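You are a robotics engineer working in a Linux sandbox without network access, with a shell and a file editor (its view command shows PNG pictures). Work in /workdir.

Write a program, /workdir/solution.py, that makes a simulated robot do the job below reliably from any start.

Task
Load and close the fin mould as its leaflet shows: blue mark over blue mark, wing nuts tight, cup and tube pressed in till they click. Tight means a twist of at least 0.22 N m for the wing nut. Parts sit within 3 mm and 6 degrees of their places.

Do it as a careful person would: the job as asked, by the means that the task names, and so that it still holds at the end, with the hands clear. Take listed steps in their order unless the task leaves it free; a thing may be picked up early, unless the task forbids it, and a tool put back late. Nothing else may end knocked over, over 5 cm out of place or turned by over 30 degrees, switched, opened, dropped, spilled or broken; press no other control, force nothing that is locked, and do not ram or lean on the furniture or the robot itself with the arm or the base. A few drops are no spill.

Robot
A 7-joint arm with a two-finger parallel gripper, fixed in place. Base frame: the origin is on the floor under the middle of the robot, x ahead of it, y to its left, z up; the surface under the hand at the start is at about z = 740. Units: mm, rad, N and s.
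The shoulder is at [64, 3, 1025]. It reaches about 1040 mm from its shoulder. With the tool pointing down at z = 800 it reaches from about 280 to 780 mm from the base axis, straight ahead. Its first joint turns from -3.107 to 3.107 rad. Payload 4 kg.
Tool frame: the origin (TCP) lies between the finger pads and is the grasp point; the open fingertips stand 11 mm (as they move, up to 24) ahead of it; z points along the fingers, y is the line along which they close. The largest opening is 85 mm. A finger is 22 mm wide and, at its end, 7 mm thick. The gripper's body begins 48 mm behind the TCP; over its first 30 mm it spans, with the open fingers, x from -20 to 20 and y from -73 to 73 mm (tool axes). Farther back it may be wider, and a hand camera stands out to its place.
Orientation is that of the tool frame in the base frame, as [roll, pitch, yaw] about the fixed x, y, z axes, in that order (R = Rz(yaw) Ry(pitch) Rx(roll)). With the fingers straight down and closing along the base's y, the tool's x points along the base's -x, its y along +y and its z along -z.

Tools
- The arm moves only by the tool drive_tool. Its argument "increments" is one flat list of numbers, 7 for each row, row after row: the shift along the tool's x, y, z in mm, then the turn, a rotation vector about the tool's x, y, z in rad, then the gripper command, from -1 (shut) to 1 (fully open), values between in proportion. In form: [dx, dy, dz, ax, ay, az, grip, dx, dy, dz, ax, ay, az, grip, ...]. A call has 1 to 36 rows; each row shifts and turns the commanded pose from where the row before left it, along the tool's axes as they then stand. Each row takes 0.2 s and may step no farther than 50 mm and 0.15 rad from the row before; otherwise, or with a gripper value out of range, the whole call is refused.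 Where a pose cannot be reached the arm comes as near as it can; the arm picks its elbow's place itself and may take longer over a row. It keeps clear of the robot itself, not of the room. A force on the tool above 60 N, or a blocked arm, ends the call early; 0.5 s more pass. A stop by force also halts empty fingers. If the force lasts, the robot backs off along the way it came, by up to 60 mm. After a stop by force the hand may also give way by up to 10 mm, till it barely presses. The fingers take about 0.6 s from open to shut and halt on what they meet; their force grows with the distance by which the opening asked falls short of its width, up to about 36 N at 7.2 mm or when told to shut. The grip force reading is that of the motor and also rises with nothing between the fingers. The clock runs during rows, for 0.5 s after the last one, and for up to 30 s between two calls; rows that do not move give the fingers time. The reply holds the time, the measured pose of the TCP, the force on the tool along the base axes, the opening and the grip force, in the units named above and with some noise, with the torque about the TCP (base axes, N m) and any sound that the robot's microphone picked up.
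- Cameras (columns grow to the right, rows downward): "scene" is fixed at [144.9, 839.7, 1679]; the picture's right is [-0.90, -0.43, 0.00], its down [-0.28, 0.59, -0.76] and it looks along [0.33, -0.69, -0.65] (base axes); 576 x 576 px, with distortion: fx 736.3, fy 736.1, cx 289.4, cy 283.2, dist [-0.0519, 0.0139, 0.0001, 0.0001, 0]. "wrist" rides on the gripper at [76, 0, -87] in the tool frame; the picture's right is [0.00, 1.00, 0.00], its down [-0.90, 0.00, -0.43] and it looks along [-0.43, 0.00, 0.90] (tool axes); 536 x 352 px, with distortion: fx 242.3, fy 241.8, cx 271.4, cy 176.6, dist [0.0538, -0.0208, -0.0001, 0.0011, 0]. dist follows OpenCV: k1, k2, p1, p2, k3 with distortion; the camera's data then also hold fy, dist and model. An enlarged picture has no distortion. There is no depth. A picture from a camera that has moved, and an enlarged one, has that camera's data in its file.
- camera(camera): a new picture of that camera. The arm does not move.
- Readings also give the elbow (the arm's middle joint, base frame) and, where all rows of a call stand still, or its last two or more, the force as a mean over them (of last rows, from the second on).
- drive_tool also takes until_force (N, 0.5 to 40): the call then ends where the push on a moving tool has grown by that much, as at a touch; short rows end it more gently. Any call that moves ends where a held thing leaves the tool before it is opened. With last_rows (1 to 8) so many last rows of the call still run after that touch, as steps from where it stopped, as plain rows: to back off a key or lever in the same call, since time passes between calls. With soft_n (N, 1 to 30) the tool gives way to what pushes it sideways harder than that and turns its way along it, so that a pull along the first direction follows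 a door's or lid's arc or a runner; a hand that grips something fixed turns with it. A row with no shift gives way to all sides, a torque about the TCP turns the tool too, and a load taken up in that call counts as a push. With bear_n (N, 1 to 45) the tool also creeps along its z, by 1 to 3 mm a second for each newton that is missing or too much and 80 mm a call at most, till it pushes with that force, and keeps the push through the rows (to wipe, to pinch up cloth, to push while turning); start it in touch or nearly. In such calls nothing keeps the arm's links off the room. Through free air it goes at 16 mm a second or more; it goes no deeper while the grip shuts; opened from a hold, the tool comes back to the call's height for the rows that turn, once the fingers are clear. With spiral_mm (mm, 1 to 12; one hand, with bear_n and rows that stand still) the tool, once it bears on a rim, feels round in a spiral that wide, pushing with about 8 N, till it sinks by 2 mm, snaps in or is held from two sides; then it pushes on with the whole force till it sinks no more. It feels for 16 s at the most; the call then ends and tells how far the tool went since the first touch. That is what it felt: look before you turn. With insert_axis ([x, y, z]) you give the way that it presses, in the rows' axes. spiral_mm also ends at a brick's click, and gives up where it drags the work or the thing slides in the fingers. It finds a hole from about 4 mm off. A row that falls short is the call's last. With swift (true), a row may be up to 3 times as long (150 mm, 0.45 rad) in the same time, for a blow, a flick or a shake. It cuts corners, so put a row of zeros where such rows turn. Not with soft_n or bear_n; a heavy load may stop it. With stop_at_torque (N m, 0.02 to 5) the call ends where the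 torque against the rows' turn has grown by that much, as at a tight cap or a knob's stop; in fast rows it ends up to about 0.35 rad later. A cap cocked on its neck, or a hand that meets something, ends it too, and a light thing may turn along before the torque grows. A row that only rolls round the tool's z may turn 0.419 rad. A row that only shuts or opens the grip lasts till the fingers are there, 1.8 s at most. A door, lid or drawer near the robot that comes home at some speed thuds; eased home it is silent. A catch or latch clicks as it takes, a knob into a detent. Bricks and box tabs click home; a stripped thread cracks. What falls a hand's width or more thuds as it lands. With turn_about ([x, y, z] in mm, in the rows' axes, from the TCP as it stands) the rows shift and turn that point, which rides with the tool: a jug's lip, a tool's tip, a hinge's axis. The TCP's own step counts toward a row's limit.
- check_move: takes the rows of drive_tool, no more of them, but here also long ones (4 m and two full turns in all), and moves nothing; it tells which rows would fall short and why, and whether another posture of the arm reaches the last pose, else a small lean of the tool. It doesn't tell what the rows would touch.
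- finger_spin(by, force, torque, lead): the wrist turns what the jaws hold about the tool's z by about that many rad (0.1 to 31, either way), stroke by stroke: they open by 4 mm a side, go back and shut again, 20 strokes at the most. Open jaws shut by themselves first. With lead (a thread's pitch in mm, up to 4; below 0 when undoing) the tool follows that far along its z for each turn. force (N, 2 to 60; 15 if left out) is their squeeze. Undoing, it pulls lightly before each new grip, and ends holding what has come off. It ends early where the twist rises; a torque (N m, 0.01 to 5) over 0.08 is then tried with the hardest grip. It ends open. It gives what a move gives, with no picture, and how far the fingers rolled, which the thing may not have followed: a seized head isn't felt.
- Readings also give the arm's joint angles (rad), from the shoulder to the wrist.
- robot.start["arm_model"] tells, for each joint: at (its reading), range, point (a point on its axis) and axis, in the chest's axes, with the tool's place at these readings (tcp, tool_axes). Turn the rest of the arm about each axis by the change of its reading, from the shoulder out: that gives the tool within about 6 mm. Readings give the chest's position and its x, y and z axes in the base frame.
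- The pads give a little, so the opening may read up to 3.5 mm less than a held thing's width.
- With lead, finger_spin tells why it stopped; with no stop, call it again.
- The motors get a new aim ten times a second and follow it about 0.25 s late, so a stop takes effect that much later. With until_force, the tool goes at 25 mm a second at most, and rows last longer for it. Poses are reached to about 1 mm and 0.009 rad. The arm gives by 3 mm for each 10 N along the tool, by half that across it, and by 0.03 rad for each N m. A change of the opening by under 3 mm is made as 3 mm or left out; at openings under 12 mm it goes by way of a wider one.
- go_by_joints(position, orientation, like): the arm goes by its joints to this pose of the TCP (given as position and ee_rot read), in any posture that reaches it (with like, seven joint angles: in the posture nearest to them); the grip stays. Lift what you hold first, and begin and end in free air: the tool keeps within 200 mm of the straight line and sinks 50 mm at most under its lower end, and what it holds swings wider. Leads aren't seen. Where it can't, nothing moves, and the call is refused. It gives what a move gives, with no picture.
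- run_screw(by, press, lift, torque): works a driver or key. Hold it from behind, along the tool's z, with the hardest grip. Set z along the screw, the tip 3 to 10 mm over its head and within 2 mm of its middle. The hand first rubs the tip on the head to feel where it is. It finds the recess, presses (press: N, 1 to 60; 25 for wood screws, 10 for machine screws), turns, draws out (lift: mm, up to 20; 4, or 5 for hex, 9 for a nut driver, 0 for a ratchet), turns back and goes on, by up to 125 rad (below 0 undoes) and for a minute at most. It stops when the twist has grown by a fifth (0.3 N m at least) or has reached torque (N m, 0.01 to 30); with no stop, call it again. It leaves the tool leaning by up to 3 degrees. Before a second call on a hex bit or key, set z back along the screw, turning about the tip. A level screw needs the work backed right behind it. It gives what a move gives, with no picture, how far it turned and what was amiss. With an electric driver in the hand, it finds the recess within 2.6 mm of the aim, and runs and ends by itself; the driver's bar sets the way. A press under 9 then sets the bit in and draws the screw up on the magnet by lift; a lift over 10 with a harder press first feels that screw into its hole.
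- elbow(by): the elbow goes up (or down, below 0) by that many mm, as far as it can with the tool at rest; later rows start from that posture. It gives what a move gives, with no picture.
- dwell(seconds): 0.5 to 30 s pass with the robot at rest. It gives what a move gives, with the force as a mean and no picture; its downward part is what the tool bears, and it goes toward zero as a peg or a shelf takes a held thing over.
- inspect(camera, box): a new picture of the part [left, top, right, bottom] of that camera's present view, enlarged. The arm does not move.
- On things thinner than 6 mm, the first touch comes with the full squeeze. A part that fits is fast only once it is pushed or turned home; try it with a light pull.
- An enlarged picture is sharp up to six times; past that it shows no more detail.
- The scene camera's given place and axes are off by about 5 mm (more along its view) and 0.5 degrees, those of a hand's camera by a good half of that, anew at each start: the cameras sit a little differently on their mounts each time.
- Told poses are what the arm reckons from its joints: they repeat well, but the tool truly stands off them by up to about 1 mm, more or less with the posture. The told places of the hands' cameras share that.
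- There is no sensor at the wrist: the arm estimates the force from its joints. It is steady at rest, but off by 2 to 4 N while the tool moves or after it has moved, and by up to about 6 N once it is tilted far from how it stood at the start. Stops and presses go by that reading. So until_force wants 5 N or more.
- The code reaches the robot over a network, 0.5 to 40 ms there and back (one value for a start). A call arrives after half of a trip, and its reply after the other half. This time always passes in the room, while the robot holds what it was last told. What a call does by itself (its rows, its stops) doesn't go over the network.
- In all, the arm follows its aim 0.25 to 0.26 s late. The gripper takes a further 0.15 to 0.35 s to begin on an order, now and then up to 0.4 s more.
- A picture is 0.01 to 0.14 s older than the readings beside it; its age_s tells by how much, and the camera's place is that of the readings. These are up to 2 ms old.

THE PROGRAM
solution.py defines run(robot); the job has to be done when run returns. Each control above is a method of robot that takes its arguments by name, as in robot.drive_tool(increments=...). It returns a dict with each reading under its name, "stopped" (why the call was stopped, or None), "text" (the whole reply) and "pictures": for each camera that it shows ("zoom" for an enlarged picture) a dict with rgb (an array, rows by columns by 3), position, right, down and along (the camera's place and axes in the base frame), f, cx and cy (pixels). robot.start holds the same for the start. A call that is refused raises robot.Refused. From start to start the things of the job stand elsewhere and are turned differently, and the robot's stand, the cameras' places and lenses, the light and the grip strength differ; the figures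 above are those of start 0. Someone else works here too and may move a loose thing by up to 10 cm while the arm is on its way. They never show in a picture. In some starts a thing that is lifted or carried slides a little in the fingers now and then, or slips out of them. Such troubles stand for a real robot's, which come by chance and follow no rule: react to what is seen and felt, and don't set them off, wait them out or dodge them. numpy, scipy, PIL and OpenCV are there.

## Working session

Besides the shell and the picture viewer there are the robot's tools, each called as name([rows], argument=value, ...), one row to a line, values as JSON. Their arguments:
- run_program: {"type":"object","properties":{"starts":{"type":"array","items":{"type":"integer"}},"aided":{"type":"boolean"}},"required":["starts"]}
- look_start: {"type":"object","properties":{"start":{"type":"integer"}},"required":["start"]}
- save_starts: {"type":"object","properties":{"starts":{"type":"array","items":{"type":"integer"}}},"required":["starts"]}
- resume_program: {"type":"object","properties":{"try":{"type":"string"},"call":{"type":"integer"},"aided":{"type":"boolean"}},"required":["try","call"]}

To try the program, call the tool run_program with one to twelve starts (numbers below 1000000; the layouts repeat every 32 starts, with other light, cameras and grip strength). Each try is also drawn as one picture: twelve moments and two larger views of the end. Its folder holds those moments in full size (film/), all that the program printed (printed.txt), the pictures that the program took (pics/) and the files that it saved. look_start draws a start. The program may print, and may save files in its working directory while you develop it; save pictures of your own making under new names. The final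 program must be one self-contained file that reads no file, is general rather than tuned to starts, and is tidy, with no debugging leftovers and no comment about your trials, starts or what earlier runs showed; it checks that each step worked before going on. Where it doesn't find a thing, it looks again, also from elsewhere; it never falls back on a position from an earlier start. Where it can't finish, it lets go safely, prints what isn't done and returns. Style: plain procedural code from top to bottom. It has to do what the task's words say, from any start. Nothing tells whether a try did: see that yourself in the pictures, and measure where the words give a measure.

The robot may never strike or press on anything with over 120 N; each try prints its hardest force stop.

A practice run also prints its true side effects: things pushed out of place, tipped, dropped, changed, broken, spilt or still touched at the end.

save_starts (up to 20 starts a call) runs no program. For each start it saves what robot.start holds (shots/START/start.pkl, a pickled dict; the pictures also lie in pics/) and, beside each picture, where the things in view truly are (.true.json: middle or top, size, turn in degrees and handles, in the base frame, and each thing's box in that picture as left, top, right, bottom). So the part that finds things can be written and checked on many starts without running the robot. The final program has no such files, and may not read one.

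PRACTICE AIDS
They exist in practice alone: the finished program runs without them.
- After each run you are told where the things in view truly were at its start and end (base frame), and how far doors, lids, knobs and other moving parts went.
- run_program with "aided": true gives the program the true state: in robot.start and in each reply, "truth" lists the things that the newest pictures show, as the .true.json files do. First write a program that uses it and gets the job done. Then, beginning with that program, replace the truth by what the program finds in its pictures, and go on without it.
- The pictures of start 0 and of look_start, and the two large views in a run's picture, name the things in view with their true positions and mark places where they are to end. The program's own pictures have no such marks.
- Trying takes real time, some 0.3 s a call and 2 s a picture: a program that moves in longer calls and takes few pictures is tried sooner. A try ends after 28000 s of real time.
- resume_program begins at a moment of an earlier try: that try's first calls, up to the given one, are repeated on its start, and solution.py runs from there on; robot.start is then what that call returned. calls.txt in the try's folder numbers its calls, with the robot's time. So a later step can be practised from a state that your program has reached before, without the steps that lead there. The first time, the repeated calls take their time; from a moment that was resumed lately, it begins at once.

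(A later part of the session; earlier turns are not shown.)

run_program(starts=[84,85,86,87,88,89,90,91,92,93,94,95])

```text
start 84: the program ran to its end; ended at 1150 s after 863 calls; force stops 0; side effects: none; picture: runs/039_start84/film.png
truly, at the start (base frame, mm): fin mould middle [525.0, 114.0, 770.0], turned -94.0 degrees; steel dowel middle [764.0, 74.0, 758.0], turned -85.0 degrees; steel dowel middle [387.0, 110.0, 758.0], turned 154.0 degrees; brass bush middle [715.0, 72.0, 749.0], turned 113.0 degrees; brass bush middle [539.0, -257.0, 749.0], turned -10.0 degrees; green fin core middle [478.0, -139.0, 749.0], turned 97.0 degrees; mould top middle [439.0, 382.0, 764.0], turned -82.0 degrees; wing nut middle [362.0, -120.0, 751.0], turned 150.0 degrees; wing nut middle [354.0, 8.0, 751.0], turned -67.0 degrees; red pouring cup middle [738.0, -223.0, 755.0], turned 12.0 degrees; white vent tube middle [637.0, -150.0, 775.0], turned -74.0 degrees; drilled block middle [632.0, -132.0, 749.0], turned -74.0 degrees
truly, at the end (base frame, mm): fin mould middle [525.0, 114.0, 770.0], turned -94.0 degrees; steel dowel middle [555.0, 22.0, 776.0], turned -110.0 degrees; steel dowel middle [566.0, 201.0, 776.0], turned 78.0 degrees; mould top middle [525.0, 114.0, 798.0], turned -94.0 degrees; wing nut middle [523.0, 208.0, 803.0], turned -58.0 degrees; wing nut middle [511.0, 20.0, 803.0], turned 87.0 degrees; red pouring cup middle [520.0, 164.0, 804.0], turned -3.0 degrees; white vent tube middle [534.0, 61.0, 809.0], turned -90.0 degrees; drilled block middle [632.0, -132.0, 749.0], turned -74.0 degrees; fin mould leaflet middle [914.0, 208.0, 873.0], turned -86.0 degrees
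truly, parts that move: brown mailer left inner wall turns from 90 (shut) to 0 (open) degrees: 0 at the start, 0 to 0 on the way, 0 at the end; brown mailer left wall top turns from 90 (shut) to 0 (open) degrees: 0 at the start, 0 to 0 on the way, 0 at the end; brown mailer left back ear turns from 90 (shut) to 0 (open) degrees: 0 at the start, 0 to 0 on the way, 0 at the end; brown mailer left outer wall turns from 90 (shut) to 0 (open) degrees: -0 at the start, -0 to -0 on the way, -0 at the end; brown mailer left front ear turns from 90 (shut) to 0 (open) degrees: -0 at the start, -0 to -0 on the way, -0 at the end; brown mailer left lid wing turns from 90 (shut) to 0 (open) degrees: 0 at the start, 0 to 0 on the way, 0 at the end
The dowel is in place.
At the dowel: the dowel is not where it was
At the dowel: no dowel is to be seen
The dowel is in place.
The bush is in place.
The bush is in place.
At the core: the core is not in its seat
At the core: the core is not in its seat
The core is in place.
The top is in place.
The nut is in place.
The nut is in place.
The cup is in place.
The tube is in place.
The mould is loaded and closed.

start 85: the program ran to its end; ended at 822 s after 569 calls; force stops 0; side effects: none; picture: runs/039_start85/film.png
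truly, at the start (base frame, mm): fin mould middle [666.0, 66.0, 770.0], turned -3.0 degrees; steel dowel middle [472.0, 55.0, 758.0], turned 165.0 degrees; steel dowel middle [523.0, -37.0, 758.0], turned -136.0 degrees; brass bush middle [757.0, -55.0, 749.0], turned -60.0 degrees; brass bush middle [612.0, -172.0, 749.0], turned -46.0 degrees; green fin core middle [481.0, -165.0, 749.0], turned -106.0 degrees; mould top middle [531.0, 334.0, 764.0], turned 94.0 degrees; wing nut middle [606.0, -314.0, 751.0], turned 72.0 degrees; wing nut middle [858.0, -70.0, 751.0], turned -8.0 degrees; red pouring cup middle [668.0, -228.0, 755.0], turned 39.0 degrees; white vent tube middle [744.0, -217.0, 775.0], turned -99.0 degrees
truly, at the end (base frame, mm): fin mould middle [666.0, 66.0, 770.0], turned -3.0 degrees; steel dowel middle [578.0, 106.0, 776.0], turned 121.0 degrees; steel dowel middle [757.0, 97.0, 776.0], turned -36.0 degrees; mould top middle [665.0, 66.0, 798.0], turned -3.0 degrees; wing nut middle [760.0, 53.0, 803.0], turned -90.0 degrees; wing nut middle [572.0, 63.0, 803.0], turned 86.0 degrees; red pouring cup middle [615.0, 60.0, 804.0], turned 75.0 degrees; white vent tube middle [718.0, 76.0, 809.0], turned -81.0 degrees; fin mould leaflet middle [1010.0, 29.0, 873.0], turned -94.0 degrees; drilled block middle [747.0, -199.0, 749.0], turned -99.0 degrees
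truly, parts that move: brown mailer left inner wall turns from 90 (shut) to 0 (open) degrees: 0 at the start, 0 to 0 on the way, 0 at the end; brown mailer left wall top turns from 90 (shut) to 0 (open) degrees: 0 at the start, 0 to 0 on the way, 0 at the end
The dowel is in place.
The dowel is in place.
The bush is in place.
The bush is in place.
The core is in place.
The top is in place.
The nut is in place.
The nut is in place.
The cup is in place.
The tube is in place.
The mould is loaded and closed.

start 86: the program ran to its end; ended at 1065 s after 781 calls; force stops 0; side effects: none; picture: runs/039_start86/film.png
truly, at the start (base frame, mm): fin mould middle [603.0, 34.0, 770.0], turned -105.0 degrees; steel dowel middle [523.0, -126.0, 758.0], turned 19.0 degrees; steel dowel middle [814.0, -325.0, 758.0], turned 9.0 degrees; brass bush middle [732.0, -97.0, 749.0], turned -44.0 degrees; brass bush middle [613.0, -128.0, 749.0], turned -111.0 degrees; green fin core middle [576.0, -226.0, 749.0], turned -162.0 degrees; mould top middle [528.0, 341.0, 764.0], turned 37.0 degrees; wing nut middle [428.0, -62.0, 751.0], turned -64.0 degrees; wing nut middle [456.0, -264.0, 751.0], turned -44.0 degrees; red pouring cup middle [763.0, -260.0, 755.0], turned 126.0 degrees; white vent tube middle [705.0, -248.0, 775.0], turned -90.0 degrees; zinc anode middle [515.0, -430.0, 748.0], turned -10.0 degrees; black cleat middle [635.0, -430.0, 748.0], turned 5.0 degrees; brown mailer left inner wall middle [530.0, -546.0, 741.0], turned to 0.0 degrees (shut 90.0, open 0.0); brown mailer left wall top middle [530.0, -580.0, 741.0], turned to 0.0 degrees (shut 90.0, open 0.0); drilled block middle [705.0, -230.0, 749.0], turned -90.0 degrees
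truly, at the end (base frame, mm): fin mould middle [603.0, 34.0, 770.0], turned -105.0 degrees; steel dowel middle [661.0, 111.0, 776.0], turned 60.0 degrees; steel dowel middle [613.0, -62.0, 776.0], turned -72.0 degrees; mould top middle [602.0, 34.0, 798.0], turned -105.0 degrees; wing nut middle [620.0, 127.0, 803.0], turned 102.0 degrees; wing nut middle [570.0, -55.0, 803.0], turned 79.0 degrees; red pouring cup middle [608.0, 84.0, 804.0], turned -18.0 degrees; white vent tube middle [601.0, -20.0, 809.0], turned -111.0 degrees; drilled block middle [705.0, -230.0, 749.0], turned -90.0 degrees; fin mould leaflet middle [944.0, 77.0, 873.0], turned -90.0 degrees
truly, parts that move: brown mailer left inner wall turns from 90 (shut) to 0 (open) degrees: 0 at the start, 0 to 0 on the way, 0 at the end; brown mailer left wall top turns from 90 (shut) to 0 (open) degrees: 0 at the start, 0 to 0 on the way, 0 at the end; brown mailer left outer wall turns from 90 (shut) to 0 (open) degrees: -0 at the start, -0 to -0 on the way, -0 at the end; brown mailer left lid wing turns from 90 (shut) to 0 (open) degrees: 0 at the start, 0 to 0 on the way, 0 at the end
The dowel is in place.
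The dowel is in place.
At the bush: the bush is not where it was
At the bush: the bush slipped out of the fingers
At the bush: the bush cannot be gripped where it is
The bush is in place.
The bush is in place.
The core is in place.
The top is in place.
The nut is in place.
The nut is in place.
The cup is in place.
The tube is in place.
The mould is loaded and closed.

start 87: the program ran to its end; ended at 1406 s after 871 calls; force stops 0; side effects: none; picture: runs/039_start87/film.png
truly, at the start (base frame, mm): fin mould middle [506.0, 59.0, 770.0], turned 2.0 degrees; steel dowel middle [727.0, -202.0, 758.0], turned 178.0 degrees; steel dowel middle [653.0, -346.0, 758.0], turned -163.0 degrees; brass bush middle [776.0, -180.0, 749.0], turned 90.0 degrees; brass bush middle [578.0, -58.0, 749.0], turned 169.0 degrees; green fin core middle [411.0, -120.0, 749.0], turned -69.0 degrees; mould top middle [561.0, 301.0, 764.0], turned 131.0 degrees; wing nut middle [432.0, -310.0, 751.0], turned -63.0 degrees; wing nut middle [384.0, -244.0, 751.0], turned -176.0 degrees; red pouring cup middle [516.0, -175.0, 755.0], turned 109.0 degrees; white vent tube middle [602.0, -205.0, 775.0], turned -52.0 degrees; drilled block middle [591.0, -191.0, 749.0], turned -52.0 degrees
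truly, at the end (base frame, mm): fin mould middle [506.0, 59.0, 770.0], turned 2.0 degrees; steel dowel middle [727.0, -202.0, 758.0], turned 178.0 degrees; steel dowel middle [653.0, -346.0, 758.0], turned -163.0 degrees; brass bush middle [776.0, -180.0, 749.0], turned 90.0 degrees; brass bush middle [578.0, -58.0, 749.0], turned 169.0 degrees; green fin core middle [411.0, -120.0, 749.0], turned -69.0 degrees; mould top middle [561.0, 301.0, 764.0], turned 131.0 degrees; wing nut middle [432.0, -310.0, 751.0], turned -63.0 degrees; wing nut middle [384.0, -244.0, 751.0], turned -176.0 degrees; red pouring cup middle [516.0, -175.0, 755.0], turned 109.0 degrees; white vent tube middle [602.0, -205.0, 775.0], turned -52.0 degrees; drilled block middle [591.0, -191.0, 749.0], turned -52.0 degrees
truly, parts that move: brown mailer left inner wall turns from 90 (shut) to 0 (open) degrees: 0 at the start, 0 to 0 on the way, 0 at the end; brown mailer left wall top turns from 90 (shut) to 0 (open) degrees: 0 at the start, 0 to 0 on the way, 0 at the end; brown mailer left outer wall turns from 90 (shut) to 0 (open) degrees: -0 at the start, -0 to -0 on the way, -0 at the end; brown mailer left lid wing turns from 90 (shut) to 0 (open) degrees: 0 at the start, 0 to 0 on the way, 0 at the end; brown mailer left back ear turns from 90 (shut) to 0 (open) degrees: 0 at the start, 0 to 0 on the way, 0 at the end; brown mailer tuck flap turns from 90 (shut) to 0 (open) degrees: -0 at the start, -0 to -0 on the way, -0 at the end; brown mailer left front ear turns from 90 (shut) to 0 (open) degrees: -0 at the start, -0 to -0 on the way, -0 at the end
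At the dowel: the dowel is not where it was
At the dowel: the mould is not where it was
At the dowel: the mould is not where it was
At the dowel: the mould is not where it was
At the dowel: the mould is not where it was
At the dowel: the mould is not where it was
At the dowel: no dowel is to be seen
At the dowel: the mould is not where it was
At the dowel: the mould is not where it was
At the dowel: the mould is not where it was
Not done: dowel, dowel, bush, bush, core, top, nut, nut, cup, tube

start 88: the program ran to its end; ended at 832 s after 571 calls; force stops 0; side effects: none; picture: runs/039_start88/film.png
truly, at the start (base frame, mm): fin mould middle [651.0, 61.0, 770.0], turned 26.0 degrees; steel dowel middle [547.0, -310.0, 758.0], turned -51.0 degrees; steel dowel middle [594.0, -118.0, 758.0], turned -47.0 degrees; brass bush middle [419.0, 79.0, 749.0], turned -59.0 degrees; brass bush middle [563.0, -208.0, 749.0], turned -49.0 degrees; green fin core middle [434.0, -173.0, 749.0], turned -161.0 degrees; mould top middle [501.0, 330.0, 764.0], turned -121.0 degrees; wing nut middle [762.0, -231.0, 751.0], turned 171.0 degrees; wing nut middle [433.0, -62.0, 751.0], turned -121.0 degrees; red pouring cup middle [730.0, -174.0, 755.0], turned 130.0 degrees; white vent tube middle [648.0, -260.0, 775.0], turned -84.0 degrees
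truly, at the end (base frame, mm): fin mould middle [650.0, 62.0, 770.0], turned 26.0 degrees; steel dowel middle [715.0, 133.0, 776.0], turned -9.0 degrees; steel dowel middle [553.0, 56.0, 776.0], turned -34.0 degrees; mould top middle [649.0, 62.0, 798.0], turned 25.0 degrees; wing nut middle [738.0, 95.0, 803.0], turned -89.0 degrees; wing nut middle [568.0, 14.0, 803.0], turned -93.0 degrees; red pouring cup middle [607.0, 33.0, 804.0], turned 137.0 degrees; white vent tube middle [690.0, 96.0, 809.0], turned -69.0 degrees; fin mould leaflet middle [921.0, -45.0, 873.0], turned -91.0 degrees; drilled block middle [646.0, -242.0, 749.0], turned -84.0 degrees
truly, parts that move: brown mailer left inner wall turns from 90 (shut) to 0 (open) degrees: 0 at the start, 0 to 0 on the way, 0 at the end; brown mailer left wall top turns from 90 (shut) to 0 (open) degrees: 0 at the start, 0 to 0 on the way, 0 at the end
The dowel is in place.
The dowel is in place.
The bush is in place.
The bush is in place.
The core is in place.
The top is in place.
The nut is in place.
The nut is in place.
The cup is in place.
The tube is in place.
The mould is loaded and closed.

start 89: the program ran to its end; ended at 812 s after 780 calls; force stops 0; side effects: none; picture: runs/039_start89/film.png
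truly, at the start (base frame, mm): fin mould middle [654.0, 130.0, 770.0], turned -15.0 degrees; steel dowel middle [630.0, -117.0, 758.0], turned 83.0 degrees; steel dowel middle [622.0, -70.0, 758.0], turned 59.0 degrees; brass bush middle [831.0, -36.0, 749.0], turned 35.0 degrees; brass bush middle [701.0, -99.0, 749.0], turned -153.0 degrees; green fin core middle [489.0, -220.0, 749.0], turned -81.0 degrees; mould top middle [573.0, 355.0, 764.0], turned 18.0 degrees; wing nut middle [554.0, -79.0, 751.0], turned -140.0 degrees; wing nut middle [880.0, -80.0, 751.0], turned 150.0 degrees; red pouring cup middle [714.0, -156.0, 755.0], turned -180.0 degrees; white vent tube middle [755.0, -148.0, 775.0], turned -90.0 degrees; drilled block middle [755.0, -130.0, 749.0], turned -90.0 degrees; zinc anode middle [565.0, -330.0, 748.0], turned -10.0 degrees; black cleat middle [685.0, -330.0, 748.0], turned 5.0 degrees
truly, at the end (base frame, mm): fin mould middle [653.0, 129.0, 770.0], turned -14.0 degrees; steel dowel middle [750.0, 142.0, 776.0], turned 110.0 degrees; steel dowel middle [575.0, 186.0, 776.0], turned 72.0 degrees; green fin core middle [654.0, 128.0, 774.0], turned -14.0 degrees; mould top middle [654.0, 128.0, 798.0], turned -14.0 degrees; wing nut middle [560.0, 144.0, 803.0], turned -73.0 degrees; wing nut middle [880.0, -80.0, 751.0], turned 150.0 degrees; red pouring cup middle [714.0, -156.0, 755.0], turned -180.0 degrees; white vent tube middle [755.0, -148.0, 775.0], turned -90.0 degrees; fin mould leaflet middle [973.0, 186.0, 873.0], turned -94.0 degrees; drilled block middle [755.0, -130.0, 749.0], turned -90.0 degrees
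truly, parts that move: brown mailer left inner wall turns from 90 (shut) to 0 (open) degrees: 0 at the start, 0 to 0 on the way, 0 at the end; brown mailer left wall top turns from 90 (shut) to 0 (open) degrees: 0 at the start, 0 to 0 on the way, 0 at the end; brown mailer left front ear turns from 90 (shut) to 0 (open) degrees: -0 at the start, -0 to -0 on the way, -0 at the end; brown mailer left outer wall turns from 90 (shut) to 0 (open) degrees: -0 at the start, -0 to -0 on the way, -0 at the end
The dowel is in place.
The dowel is in place.
At the bush: the bush is not where it was
The bush is in place.
The bush is in place.
The core is in place.
The top is in place.
The nut is in place.
At the nut: the nut cannot be gripped where it is
At the nut: the nut cannot be gripped where it is
At the nut: the nut cannot be gripped where it is
At the nut: the nut cannot be gripped where it is
At the nut: the nut cannot be gripped where it is
At the nut: the nut cannot be gripped where it is
At the nut: the nut cannot be gripped where it is
At the nut: the nut cannot be gripped where it is
At the nut: the nut cannot be gripped where it is
At the nut: the nut cannot be gripped where it is
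Not done: nut, cup, tube

start 90: the program ran to its end; ended at 266 s after 413 calls; force stops 0; side effects: none; picture: runs/039_start90/film.png
truly, at the start (base frame, mm): fin mould middle [598.0, 70.0, 770.0], turned -12.0 degrees; steel dowel middle [667.0, -106.0, 758.0], turned 110.0 degrees; steel dowel middle [670.0, -65.0, 758.0], turned -166.0 degrees; brass bush middle [514.0, -150.0, 749.0], turned 63.0 degrees; brass bush middle [562.0, -271.0, 749.0], turned 63.0 degrees; green fin core middle [397.0, 15.0, 749.0], turned 104.0 degrees; mould top middle [585.0, 332.0, 764.0], turned 32.0 degrees; wing nut middle [768.0, -232.0, 751.0], turned -85.0 degrees; wing nut middle [422.0, -118.0, 751.0], turned 3.0 degrees; red pouring cup middle [487.0, -304.0, 755.0], turned 163.0 degrees; white vent tube middle [642.0, -251.0, 775.0], turned -76.0 degrees; drilled block middle [637.0, -234.0, 749.0], turned -76.0 degrees; zinc anode middle [465.0, -380.0, 748.0], turned -10.0 degrees; black cleat middle [585.0, -380.0, 748.0], turned 5.0 degrees
truly, at the end (base frame, mm): fin mould middle [598.0, 70.0, 770.0], turned -12.0 degrees; steel dowel middle [667.0, -106.0, 758.0], turned 110.0 degrees; steel dowel middle [670.0, -65.0, 758.0], turned -166.0 degrees; brass bush middle [514.0, -150.0, 749.0], turned 63.0 degrees; brass bush middle [562.0, -271.0, 749.0], turned 63.0 degrees; green fin core middle [397.0, 15.0, 749.0], turned 104.0 degrees; mould top middle [585.0, 332.0, 764.0], turned 32.0 degrees; wing nut middle [768.0, -232.0, 751.0], turned -85.0 degrees; wing nut middle [422.0, -118.0, 751.0], turned 3.0 degrees; red pouring cup middle [487.0, -304.0, 755.0], turned 163.0 degrees; white vent tube middle [642.0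, -251.0, 775.0], turned -76.0 degrees; brown mailer left inner wall middle [480.0, -496.0, 741.0], turned to 0.0 degrees (shut 90.0, open 0.0); brown mailer left wall top middle [480.0, -530.0, 741.0], turned to 0.0 degrees (shut 90.0, open 0.0); zinc anode middle [465.0, -380.0, 748.0], turned -10.0 degrees; black cleat middle [585.0, -380.0, 748.0], turned 5.0 degrees; brown mailer left outer wall middle [480.0, -565.0, 741.0], turned to -0.0 degrees (shut 90.0, open 0.0)
truly, parts that move: brown mailer left inner wall turns from 90 (shut) to 0 (open) degrees: 0 at the start, 0 to 0 on the way, 0 at the end; brown mailer left wall top turns from 90 (shut) to 0 (open) degrees: 0 at the start, 0 to 0 on the way, 0 at the end; brown mailer left outer wall turns from 90 (shut) to 0 (open) degrees: -0 at the start, -0 to -0 on the way, -0 at the end
At the dowel: the mould is not to be seen
At the dowel: the mould is not to be seen
At the dowel: the mould is not to be seen
At the dowel: the mould is not to be seen
At the dowel: the mould is not to be seen
At the dowel: the mould is not to be seen
At the dowel: the mould is not to be seen
At the dowel: the mould is not to be seen
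At the dowel: the mould is not to be seen
At the dowel: the mould is not to be seen
Not done: dowel, dowel, bush, bush, core, top, nut, nut, cup, tube

start 91: the program ran to its end; ended at 469 s after 565 calls; force stops 0; side effects: none; picture: runs/039_start91/film.png
truly, at the start (base frame, mm): fin mould middle [623.0, 92.0, 770.0], turned -174.0 degrees; steel dowel middle [386.0, 43.0, 758.0], turned 141.0 degrees; steel dowel middle [468.0, -88.0, 758.0], turned 7.0 degrees; brass bush middle [363.0, -206.0, 749.0], turned -125.0 degrees; brass bush middle [420.0, -34.0, 749.0], turned 61.0 degrees; green fin core middle [509.0, -292.0, 749.0], turned 12.0 degrees; mould top middle [485.0, 286.0, 764.0], turned -180.0 degrees; wing nut middle [440.0, 154.0, 751.0], turned -67.0 degrees; wing nut middle [738.0, -88.0, 751.0], turned -102.0 degrees; red pouring cup middle [408.0, -80.0, 755.0], turned 62.0 degrees; white vent tube middle [665.0, -126.0, 775.0], turned -90.0 degrees
truly, at the end (base frame, mm): fin mould middle [623.0, 92.0, 770.0], turned -174.0 degrees; steel dowel middle [537.0, 47.0, 776.0], turned 155.0 degrees; steel dowel middle [716.0, 65.0, 776.0], turned -26.0 degrees; brass bush middle [668.0, 111.0, 774.0], turned 156.0 degrees; brass bush middle [671.0, 84.0, 774.0], turned 144.0 degrees; green fin core middle [509.0, -292.0, 749.0], turned 12.0 degrees; mould top middle [485.0, 286.0, 764.0], turned -180.0 degrees; wing nut middle [440.0, 154.0, 751.0], turned -67.0 degrees; wing nut middle [738.0, -88.0, 751.0], turned -102.0 degrees; red pouring cup middle [408.0, -80.0, 755.0], turned 62.0 degrees; white vent tube middle [665.0, -126.0, 775.0], turned -90.0 degrees; drilled block middle [665.0, -108.0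, 749.0], turned -90.0 degrees; fin mould leaflet middle [895.0, 38.0, 873.0], turned -88.0 degrees
truly, parts that move: brown mailer left inner wall turns from 90 (shut) to 0 (open) degrees: 0 at the start, 0 to 0 on the way, 0 at the end; brown mailer left wall top turns from 90 (shut) to 0 (open) degrees: 0 at the start, 0 to 0 on the way, 0 at the end; brown mailer left outer wall turns from 90 (shut) to 0 (open) degrees: -0 at the start, -0 to -0 on the way, -0 at the end
The dowel is in place.
The dowel is in place.
The bush is in place.
The bush is in place.
At the core: no core is to be seen
At the core: no core is to be seen
At the core: no core is to be seen
At the core: no core is to be seen
At the core: no core is to be seen
At the core: no core is to be seen
At the core: no core is to be seen
At the core: no core is to be seen
At the core: no core is to be seen
At the core: no core is to be seen
Not done: core, top, nut, nut, cup, tube

start 92: the program ran to its end; ended at 742 s after 510 calls; force stops 0; side effects: none; picture: runs/039_start92/film.png
truly, at the start (base frame, mm): fin mould middle [591.0, 123.0, 770.0], turned -101.0 degrees; steel dowel middle [779.0, -101.0, 758.0], turned 31.0 degrees; steel dowel middle [720.0, 166.0, 758.0], turned -178.0 degrees; brass bush middle [635.0, -206.0, 749.0], turned 27.0 degrees; brass bush middle [867.0, -174.0, 749.0], turned 119.0 degrees; green fin core middle [459.0, -174.0, 749.0], turned -42.0 degrees; mould top middle [597.0, 391.0, 764.0], turned -139.0 degrees; wing nut middle [567.0, -115.0, 751.0], turned -164.0 degrees; wing nut middle [555.0, -54.0, 751.0], turned -18.0 degrees; red pouring cup middle [652.0, -78.0, 759.0], turned -8.0 degrees; white vent tube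 middle [699.0, -145.0, 775.0], turned -86.0 degrees; zinc anode middle [515.0, -330.0, 748.0], turned -10.0 degrees; brown mailer left inner wall middle [530.0, -446.0, 741.0], turned to 0.0 degrees (shut 90.0, open 0.0); black cleat middle [635.0, -330.0, 748.0], turned 5.0 degrees; brown mailer left wall top middle [530.0, -480.0, 741.0], turned to 0.0 degrees (shut 90.0, open 0.0); brown mailer left front ear middle [446.0, -526.0, 741.0], turned to -0.0 degrees (shut 90.0, open 0.0)
truly, at the end (base frame, mm): fin mould middle [591.0, 124.0, 770.0], turned -101.0 degrees; steel dowel middle [610.0, 29.0, 776.0], turned 29.0 degrees; green fin core middle [590.0, 123.0, 774.0], turned -100.0 degrees; mould top middle [592.0, 124.0, 798.0], turned -101.0 degrees; wing nut middle [566.0, 33.0, 803.0], turned -80.0 degrees; wing nut middle [601.0, 218.0, 803.0], turned 112.0 degrees; red pouring cup middle [593.0, 175.0, 804.0], turned -10.0 degrees; white vent tube middle [595.0, 71.0, 809.0], turned -34.0 degrees; drilled block middle [698.0, -127.0, 749.0], turned -86.0 degrees; fin mould leaflet middle [966.0, 165.0, 873.0], turned -88.0 degrees
truly, parts that move: brown mailer left inner wall turns from 90 (shut) to 0 (open) degrees: 0 at the start, 0 to 0 on the way, 0 at the end; brown mailer left wall top turns from 90 (shut) to 0 (open) degrees: 0 at the start, 0 to 0 on the way, 0 at the end; brown mailer left front ear turns from 90 (shut) to 0 (open) degrees: -0 at the start, -0 to -0 on the way, -0 at the end; brown mailer left outer wall turns from 90 (shut) to 0 (open) degrees: -0 at the start, -0 to -0 on the way, -0 at the end; brown mailer left back ear turns from 90 (shut) to 0 (open) degrees: 0 at the start, 0 to 0 on the way, 0 at the end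; brown mailer left lid wing turns from 90 (shut) to 0 (open) degrees: 0 at the start, 0 to 0 on the way, 0 at the end
The dowel is in place.
The dowel is in place.
The bush is in place.
The bush is in place.
The core is in place.
The top is in place.
The nut is in place.
The nut is in place.
The cup is in place.
The tube is in place.
The mould is loaded and closed.

start 93: the program ran to its end; ended at 824 s after 583 calls; force stops 0; side effects: none; picture: runs/039_start93/film.png
truly, at the start (base frame, mm): fin mould middle [557.0, 121.0, 770.0], turned -96.0 degrees; steel dowel middle [642.0, -250.0, 758.0], turned 92.0 degrees; steel dowel middle [751.0, -93.0, 758.0], turned -170.0 degrees; brass bush middle [387.0, 67.0, 749.0], turned -126.0 degrees; brass bush middle [809.0, -188.0, 749.0], turned 126.0 degrees; green fin core middle [472.0, -106.0, 749.0], turned 175.0 degrees; mould top middle [534.0, 349.0, 764.0], turned 14.0 degrees; wing nut middle [410.0, -32.0, 751.0], turned 102.0 degrees; wing nut middle [591.0, -104.0, 751.0], turned 50.0 degrees; red pouring cup middle [707.0, 113.0, 755.0], turned 176.0 degrees; white vent tube middle [655.0, -148.0, 775.0], turned -90.0 degrees; zinc anode middle [465.0, -330.0, 748.0], turned -10.0 degrees; black cleat middle [585.0, -330.0, 748.0], turned 5.0 degrees; brown mailer left inner wall middle [480.0, -446.0, 741.0], turned to 0.0 degrees (shut 90.0, open 0.0); brown mailer left wall top middle [480.0, -480.0, 741.0], turned to 0.0 degrees (shut 90.0, open 0.0); brown mailer left outer wall middle [480.0, -515.0, 741.0], turned to -0.0 degrees (shut 90.0, open 0.0)
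truly, at the end (base frame, mm): fin mould middle [557.0, 120.0, 770.0], turned -97.0 degrees; steel dowel middle [582.0, 26.0, 776.0], turned 139.0 degrees; steel dowel middle [602.0, 205.0, 776.0], turned -132.0 degrees; brass bush middle [548.0, 168.0, 774.0], turned -52.0 degrees; mould top middle [556.0, 119.0, 798.0], turned -97.0 degrees; wing nut middle [559.0, 214.0, 803.0], turned -71.0 degrees; wing nut middle [538.0, 27.0, 803.0], turned 79.0 degrees; red pouring cup middle [554.0, 170.0, 804.0], turned 111.0 degrees; white vent tube middle [563.0, 66.0, 809.0], turned -6.0 degrees; drilled block middle [655.0, -130.0, 749.0], turned -90.0 degrees; fin mould leaflet middle [879.0, 176.0, 873.0], turned -96.0 degrees
truly, parts that move: brown mailer left inner wall turns from 90 (shut) to 0 (open) degrees: 0 at the start, 0 to 0 on the way, 0 at the end; brown mailer left wall top turns from 90 (shut) to 0 (open) degrees: 0 at the start, 0 to 0 on the way, 0 at the end; brown mailer left outer wall turns from 90 (shut) to 0 (open) degrees: -0 at the start, -0 to -0 on the way, -0 at the end; brown mailer left back ear turns from 90 (shut) to 0 (open) degrees: 0 at the start, 0 to 0 on the way, 0 at the end; brown mailer left lid wing turns from 90 (shut) to 0 (open) degrees: 0 at the start, 0 to 0 on the way, 0 at the end
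The dowel is in place.
The dowel is in place.
The bush is in place.
The bush is in place.
The core is in place.
The top is in place.
The nut is in place.
The nut is in place.
The cup is in place.
The tube is in place.
The mould is loaded and closed.

start 94: the program ran to its end; ended at 802 s after 550 calls; force stops 0; side effects: none; picture: runs/039_start94/film.png
truly, at the start (base frame, mm): fin mould middle [518.0, 27.0, 770.0], turned -95.0 degrees; steel dowel middle [675.0, -143.0, 758.0], turned -150.0 degrees; steel dowel middle [552.0, -194.0, 758.0], turned -75.0 degrees; brass bush middle [628.0, -36.0, 749.0], turned -75.0 degrees; brass bush middle [413.0, 182.0, 749.0], turned -60.0 degrees; green fin core middle [382.0, -175.0, 749.0], turned -95.0 degrees; mould top middle [555.0, 322.0, 764.0], turned 98.0 degrees; wing nut middle [381.0, -43.0, 751.0], turned 74.0 degrees; wing nut middle [718.0, 29.0, 751.0], turned 37.0 degrees; red pouring cup middle [490.0, -187.0, 755.0], turned -97.0 degrees; white vent tube middle [626.0, -258.0, 775.0], turned -89.0 degrees
truly, at the end (base frame, mm): fin mould middle [517.0, 27.0, 770.0], turned -95.0 degrees; steel dowel middle [546.0, -66.0, 776.0], turned -32.0 degrees; green fin core middle [516.0, 26.0, 774.0], turned -95.0 degrees; mould top middle [517.0, 27.0, 798.0], turned -95.0 degrees; wing nut middle [517.0, 121.0, 803.0], turned -79.0 degrees; wing nut middle [501.0, -66.0, 803.0], turned 62.0 degrees; red pouring cup middle [513.0, 77.0, 804.0], turned -22.0 degrees; white vent tube middle [526.0, -26.0, 809.0], turned -39.0 degrees; drilled block middle [626.0, -240.0, 749.0], turned -90.0 degrees; zinc anode middle [465.0, -380.0, 748.0], turned -10.0 degrees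; black cleat middle [585.0, -380.0, 748.0], turned 5.0 degrees; fin mould leaflet middle [889.0, 115.0, 873.0], turned -82.0 degrees
truly, parts that move: brown mailer left inner wall turns from 90 (shut) to 0 (open) degrees: 0 at the start, 0 to 0 on the way, 0 at the end; brown mailer left wall top turns from 90 (shut) to 0 (open) degrees: 0 at the start, 0 to 0 on the way, 0 at the end; brown mailer left outer wall turns from 90 (shut) to 0 (open) degrees: -0 at the start, -0 to -0 on the way, -0 at the end
The dowel is in place.
The dowel is in place.
The bush is in place.
The bush is in place.
The core is in place.
The top is in place.
The nut is in place.
The nut is in place.
The cup is in place.
The tube is in place.
The mould is loaded and closed.

start 95: the program ran to its end; ended at 469 s after 556 calls; force stops 0; side effects: none; picture: runs/039_start95/film.png
truly, at the start (base frame, mm): fin mould middle [603.0, 157.0, 770.0], turned 180.0 degrees; steel dowel middle [436.0, -12.0, 758.0], turned -161.0 degrees; steel dowel middle [473.0, 27.0, 758.0], turned 163.0 degrees; brass bush middle [746.0, -294.0, 749.0], turned 169.0 degrees; brass bush middle [454.0, 60.0, 749.0], turned -115.0 degrees; green fin core middle [559.0, -17.0, 749.0], turned 91.0 degrees; mould top middle [525.0, 342.0, 764.0], turned -22.0 degrees; wing nut middle [647.0, -11.0, 751.0], turned 165.0 degrees; wing nut middle [479.0, -168.0, 751.0], turned -53.0 degrees; red pouring cup middle [738.0, -10.0, 755.0], turned -135.0 degrees; white vent tube middle [675.0, -186.0, 775.0], turned -73.0 degrees; drilled block middle [670.0, -169.0, 749.0], turned -73.0 degrees; zinc anode middle [515.0, -380.0, 748.0], turned -10.0 degrees; fin mould leaflet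 middle [911.0, 0.0, 873.0], turned -88.0 degrees; black cleat middle [635.0, -380.0, 748.0], turned 5.0 degrees
truly, at the end (base frame, mm): fin mould middle [603.0, 157.0, 770.0], turned 180.0 degrees; steel dowel middle [513.0, 122.0, 776.0], turned 161.0 degrees; steel dowel middle [693.0, 120.0, 776.0], turned 125.0 degrees; brass bush middle [650.0, 171.0, 774.0], turned -157.0 degrees; brass bush middle [650.0, 144.0, 774.0], turned 0.0 degrees; green fin core middle [559.0, -17.0, 749.0], turned 91.0 degrees; mould top middle [525.0, 342.0, 764.0], turned -22.0 degrees; wing nut middle [647.0, -11.0, 751.0], turned 165.0 degrees; wing nut middle [479.0, -168.0, 751.0], turned -53.0 degrees; red pouring cup middle [738.0, -10.0, 755.0], turned -135.0 degrees; white vent tube middle [675.0, -186.0, 775.0], turned -73.0 degrees; drilled block middle [670.0, -169.0, 749.0], turned -73.0 degrees; fin mould leaflet middle [911.0, 0.0, 873.0], turned -88.0 degrees
truly, parts that move: brown mailer left inner wall turns from 90 (shut) to 0 (open) degrees: 0 at the start, 0 to 0 on the way, 0 at the end; brown mailer left wall top turns from 90 (shut) to 0 (open) degrees: 0 at the start, 0 to 0 on the way, 0 at the end; brown mailer left outer wall turns from 90 (shut) to 0 (open) degrees: -0 at the start, -0 to -0 on the way, -0 at the end; brown mailer left lid wing turns from 90 (shut) to 0 (open) degrees: 0 at the start, 0 to 0 on the way, 0 at the end; brown mailer left front ear turns from 90 (shut) to 0 (open) degrees: -0 at the start, -0 to -0 on the way, -0 at the end
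The dowel is in place.
The dowel is in place.
The bush is in place.
The bush is in place.
At the core: no core is to be seen
At the core: no core is to be seen
At the core: no core is to be seen
At the core: no core is to be seen
At the core: no core is to be seen
At the core: no core is to be seen
At the core: no core is to be seen
At the core: no core is to be seen
At the core: no core is to be seen
At the core: no core is to be seen
Not done: core, top, nut, nut, cup, tube
```

```bash
cd /workdir; cat mont.py | head -30; ls runs/039_start90 runs/039_start90/pics | head -40; cat dev/off.py | head -80
```

```text
import sys, cv2, numpy as np
def mont(files, out, cols=2, scale=1.0):
    ims=[cv2.imread(f) if isinstance(f,str) else f for f in files]
    ims=[cv2.resize(i,None,fx=scale,fy=scale,interpolation=cv2.INTER_CUBIC if scale>1 else cv2.INTER_AREA) for i in ims]
    h=max(i.shape[0] for i in ims); w=max(i.shape[1] for i in ims)
    rows=(len(ims)+cols-1)//cols
    M=np.zeros((rows*h,cols*w,3),np.uint8)
    for k,i in enumerate(ims):
        M[k//cols*h:k//cols*h+i.shape[0], k%cols*w:k%cols*w+i.shape[1]]=i
    cv2.imwrite(out,M)
if __name__=='__main__':
    mont(sys.argv[4:], sys.argv[1], int(sys.argv[2]), float(sys.argv[3]))
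runs/039_start90:
calls.txt
film
film.png
pics
printed.txt
solution.py

runs/039_start90/pics:
000_scene.json
000_scene.png
000_wrist.json
000_wrist.png
001_wrist.json
001_wrist.png
009_zoom.json
009_zoom.png
010_zoom.json
010_zoom.png
011_zoom.json
011_zoom.png
014_zoom.json
014_zoom.png
015_zoom.json
015_zoom.png
016_zoom.json
016_zoom.png
018_zoom.json
018_zoom.png
019_zoom.json
019_zoom.png
020_zoom.json
020_zoom.png
022_zoom.json
022_zoom.png
023_zoom.json
023_zoom.png
024_zoom.json
024_zoom.png
026_zoom.json
import glob, pickle, sys, time
sys.path.insert(0,'/workdir')
from mont import mont
for f in sorted(glob.glob('/workdir/src/*.py')): exec(compile(open(f).read(),f,'exec'))
np.set_printoptions(suppress=True, linewidth=200, precision=3)
lens.mount=np.eye(4); lens.scale=1.0
def cam_of(pic):
    C=np.eye(4); C[:3]=np.stack([pic[k] for k in ('right','down','along','position')],1); return C
def tool_of(r):
    T=np.eye(4); T[:3,:3]=Rotation.from_euler('xyz',r['ee_rot']).as_matrix(); T[:3,3]=r['position']; return T
def load(run):
    L=pickle.load(open(f'/workdir/runs/{run}/log.pkl','rb')); D={}
    for tag,r,last in L:
        c=list(r['pictures'].values())[0]
        D[tag]=make_view(c,tool_of(last),last['grip_width']); D[tag].last=last
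    return D
def truth(s): return pickle.load(open(f'/workdir/runs/012_start{s}/truth.pkl','rb'))
def draw(view,parts,screens=(),k=2,im=None,col=(0,255,0)):
    if im is None: im=cv2.resize(np.ascontiguousarray(view.rgb[:,:,::-1]).astype(np.uint8),None,fx=k,fy=k,interpolation=cv2.INTER_CUBIC)
    for form,T in parts:
        P,N=edges(form,T,view,[*screens,*(p for p in parts if p[1] is not T)])
        if len(P)==0: continue
        for u in (project(view,P)+.5)*k-.5: cv2.circle(im,(int(round(u[0]*16)),int(round(u[1]*16))),16,col,-1,cv2.LINE_AA,4)
    return im
I4=np.eye(4)
STARTS=(1,3,4,6,9,14)
def scans(run):
    S,m,s=pickle.load(open(f'/workdir/runs/{run}/scans.pkl','rb')); lens.mount,lens.scale=m,s; out=[]
    for scan_ in S:
        vs=[]
        for d in scan_:
            T=d['told']; pic=dict(rgb=d['rgb'],right=T[:3,0],down=T[:3,1],along=T[:3,2],position=T[:3,3],f=d['f'],cx=d['centre'][0],cy=d['centre'][1])
            lens.nominal=inv(d['tool'])@T; vs.append(make_view(pic,d['tool'],85))
        out.append(vs)
    return out
def sh(v): return f"[{v[0,3]:.0f},{v[1,3]:.0f},{v[2,3]:.0f} h{np.degrees(bearing(v[:3,0])):.0f} z{np.degrees(bearing(v[:3,2])):.0f} t{np.degrees(np.arccos(np.clip(v[2,2],-1,1))):.0f}]"
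```

```bash
cd /workdir && for s in 87 90 91 95; do d=runs/039_start$s; python3 mont.py v/s$s.png 6 0.5 $(ls $d/pics/*_zoom.png | head -27); done; python3 mont.py v/firsts.png 4 0.8 runs/039_start{87,90,91,95}/pics/000_scene.png runs/039_start{87,90,91,95}/pics/000_wrist.png; cat runs/039_start90/pics/009_zoom.json; cat dev/collect.py; cat dev/ld.py
```

```text
{"position": [520.7, -383.3, 1075.9], "right": [1.0, 0.0036, 0.002], "down": [0.0025, -0.9061, 0.4229], "along": [0.0034, -0.4229, -0.9061], "f": 480.7, "cx": 527.0, "cy": 310.1, "age_s": 0.045}

# ================================================================ DEV COLLECT (records pictures; logs truth when aided, never uses it)
NAMES = dict(dowel='steel dowel', bush='brass bush', core='green fin core', top='mould top', nut='wing nut', cup='red pouring cup', tube='white vent tube')
_log = []; _last_truth = [None]; _surveys = []
def _things(): return dict(mould=world.mould, done=[(s.kind, s.seat) for s in world.done], loose=[(t.kind, t.T) for t in world.loose], mirages=list(world.mirages), mishap=world.mishap)
def _record(pic, tag, truth):
    _log.append(dict(png=cv2.imencode('.png', pic['rgb'])[1], pic={k: v for k, v in pic.items() if k != 'rgb'}, tool=arm.tool, width=arm.width, clock=arm.reply['clock'], tag=tag,
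                     held=(arm.held.kind, arm.held.T) if arm.held else None, truth=truth, nominal=lens.nominal, lens=(lens.mount, lens.scale), joints=arm.reply['joint angles'], **_things()))
def photo(box, with_load=True):
    reply = arm.robot.inspect(camera='wrist', box=[float(edge) for edge in box])
    picture = reply['pictures']['zoom']; _last_truth[0] = reply.get('truth')
    names = [f.name for f in traceback.extract_stack()[:-1] if f.name[0] not in '_<' and f.name not in ('g', 'look', 'run', 'do_step')]
    if 'scan' not in names: _record(picture, '/'.join(names[-3:]), reply.get('truth'))
    held = [(SHAPES[arm.held.kind], arm.tool @ arm.held.T)] if arm.held and with_load else []
    return make_view(picture, arm.tool, arm.width, held)
_survey2 = survey
def survey():
    _surveys.append(_things()); _survey2()
_note2 = note
def note(reply):
    _note2(reply)
    if getattr(arm, 'held', None) and reply.get('truth'):
        c = [t for t in reply['truth'] if t['name'] == NAMES[arm.held.kind]]
        if c:
            t = min(c, key=lambda t: norm(np.array(t['centre']) - arm.tool[:3, 3])); T = arm.tool @ arm.held.T
            _detail.write(f"{reply['clock']:6.1f}    TRUTH {arm.held.kind} in tool {apply(inv(arm.tool), t['centre'])} belief {apply(arm.held.T, SHAPES[arm.held.kind].middle)} tilt {t['tilt']} vs {np.degrees(np.arccos(np.clip(T[2,2],-1,1))):.0f} yaw {t['yaw']}\n")
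_run2 = run
def run(robot):
    _run2(robot)
    pickle.dump(_log, open('log.pkl', 'wb')); pickle.dump(_surveys, open('surveys.pkl', 'wb'))
import pickle, numpy as np, cv2, sys
sys.path.insert(0,'/workdir')
from mont import mont
np.set_printoptions(suppress=True, linewidth=200, precision=3)
def load(run):
    L=pickle.load(open(f'/workdir/runs/{run}/log.pkl','rb'))
    D={}
    for tag,r,last in L:
        c=list(r['pictures'].values())[0]; c['last']=last; D[tag]=c
    return D
def bgr(c): return np.ascontiguousarray(c['rgb'][:,:,::-1])
from scipy.spatial.transform import Rotation as Rot
from scipy.optimize import least_squares
from scipy.ndimage import map_coordinates
def proj(c,P):
    d=np.asarray(P,float)-c['position']
    z=d@c['along']
    return np.stack([c['cx']+c['f']*(d@c['right'])/z,c['cy']+c['f']*(d@c['down'])/z],-1)
def hit(c,u,z):
    u=np.asarray(u,float)
    d=c['along']+((u[...,0:1]-c['cx'])/c['f'])*c['right']+((u[...,1:2]-c['cy'])/c['f'])*c['down']
    return c['position']+d*((z-c['position'][2])/d[...,2:3])
def corr(c,m):
    A=np.stack([c['right'],c['down'],c['along']],1)
    B=A@Rot.from_rotvec(m[3:]).as_matrix()
    o=dict(c); o['position']=c['position']+A@m[:3]; o['right'],o['down'],o['along']=B.T
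    return o
def frame(x,y,yaw):
    a=np.radians(yaw); R=np.array([[np.cos(a),-np.sin(a),0],[np.sin(a),np.cos(a),0],[0,0,1]])
    return lambda P: np.asarray(P,float)@R.T+[x,y,0]
def rect(c,F,z,x0,x1,y0,y1,s):
    X,Y=np.meshgrid(np.arange(x0,x1,1/s),np.arange(y1,y0,-1/s))
    u=proj(c,F(np.stack([X,Y,X*0+z],-1))).astype(np.float32)
    return cv2.remap(bgr(c),u[...,0],u[...,1],cv2.INTER_CUBIC)
def grid(im,x0,x1,y0,y1,s,step=10):
    im=im.copy()
    for x in range(int(np.ceil(x0/step))*step,x1,step):
        for y in range(int(np.ceil(y0/step))*step,y1,step):
            cv2.circle(im,(int(round((x-x0)*s)),int(round((y1-y)*s))),1,(0,0,0) if x%50 and y%50 else (255,0,255),-1)
    return im
def prep(c,sig=0.8):
    if 'lab' not in c:
        c['lab']=cv2.GaussianBlur(cv2.cvtColor(c['rgb'].astype(np.float32)/255,cv2.COLOR_RGB2Lab),(0,0),sig)
    return c['lab']
def samp(c,u):
    im=prep(c); sh=u.shape[:-1]; u=u.reshape(-1,2).astype(np.float32)
    n=len(u); pad=(-n)%1000; u=np.vstack([u,np.zeros((pad,2),np.float32)]).reshape(-1,1000,2)
    return cv2.remap(im,u[...,0],u[...,1],cv2.INTER_LINEAR,borderMode=cv2.BORDER_CONSTANT,borderValue=(np.nan,)*3).reshape(-1,3)[:n].reshape(sh+(3,))
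def ring(P,r,k=36):
    a=np.arange(k)*2*np.pi/k; N=np.stack([np.cos(a),np.sin(a),0*a],1)
    return np.asarray(P)[...,None,:]+r*N,N
def hough(c,P,r,w=5,st=0.25):
    g=np.arange(-w,w+.01,st); X,Y=np.meshgrid(g,g); C=np.asarray(P,float)+np.stack([X.ravel(),Y.ravel(),0*X.ravel()],1)
    Q,N=ring(C,r,24)
    d=samp(c,proj(c,Q+.4*N))-samp(c,proj(c,Q-.4*N))
    s=np.nan_to_num(np.sqrt(np.linalg.norm(d,axis=-1)).mean(1))
    return C[s.argmax()],s.max()**2
def snap(c,Q,N,w,st=0.1):
    t=np.arange(-w,w+1e-6,st)
    v=samp(c,proj(c,Q[:,None]+t[None,:,None]*N[:,None]))
    g=np.linalg.norm(v[:,2:]-v[:,:-2],axis=-1)/(2*st); ok=np.isfinite(g).all(1); g=np.nan_to_num(g)
    i=g.argmax(1); ok&=(i>0)&(i<g.shape[1]-1); i=np.clip(i,1,g.shape[1]-2); k=np.arange(len(Q))
    a,b,d=g[k,i-1],g[k,i],g[k,i+1]
    off=t[i+1]+st*0.5*(a-d)/np.minimum(a-2*b+d,-1e-6)
    return proj(c,Q+off[:,None]*N)[ok],b[ok],ok
```

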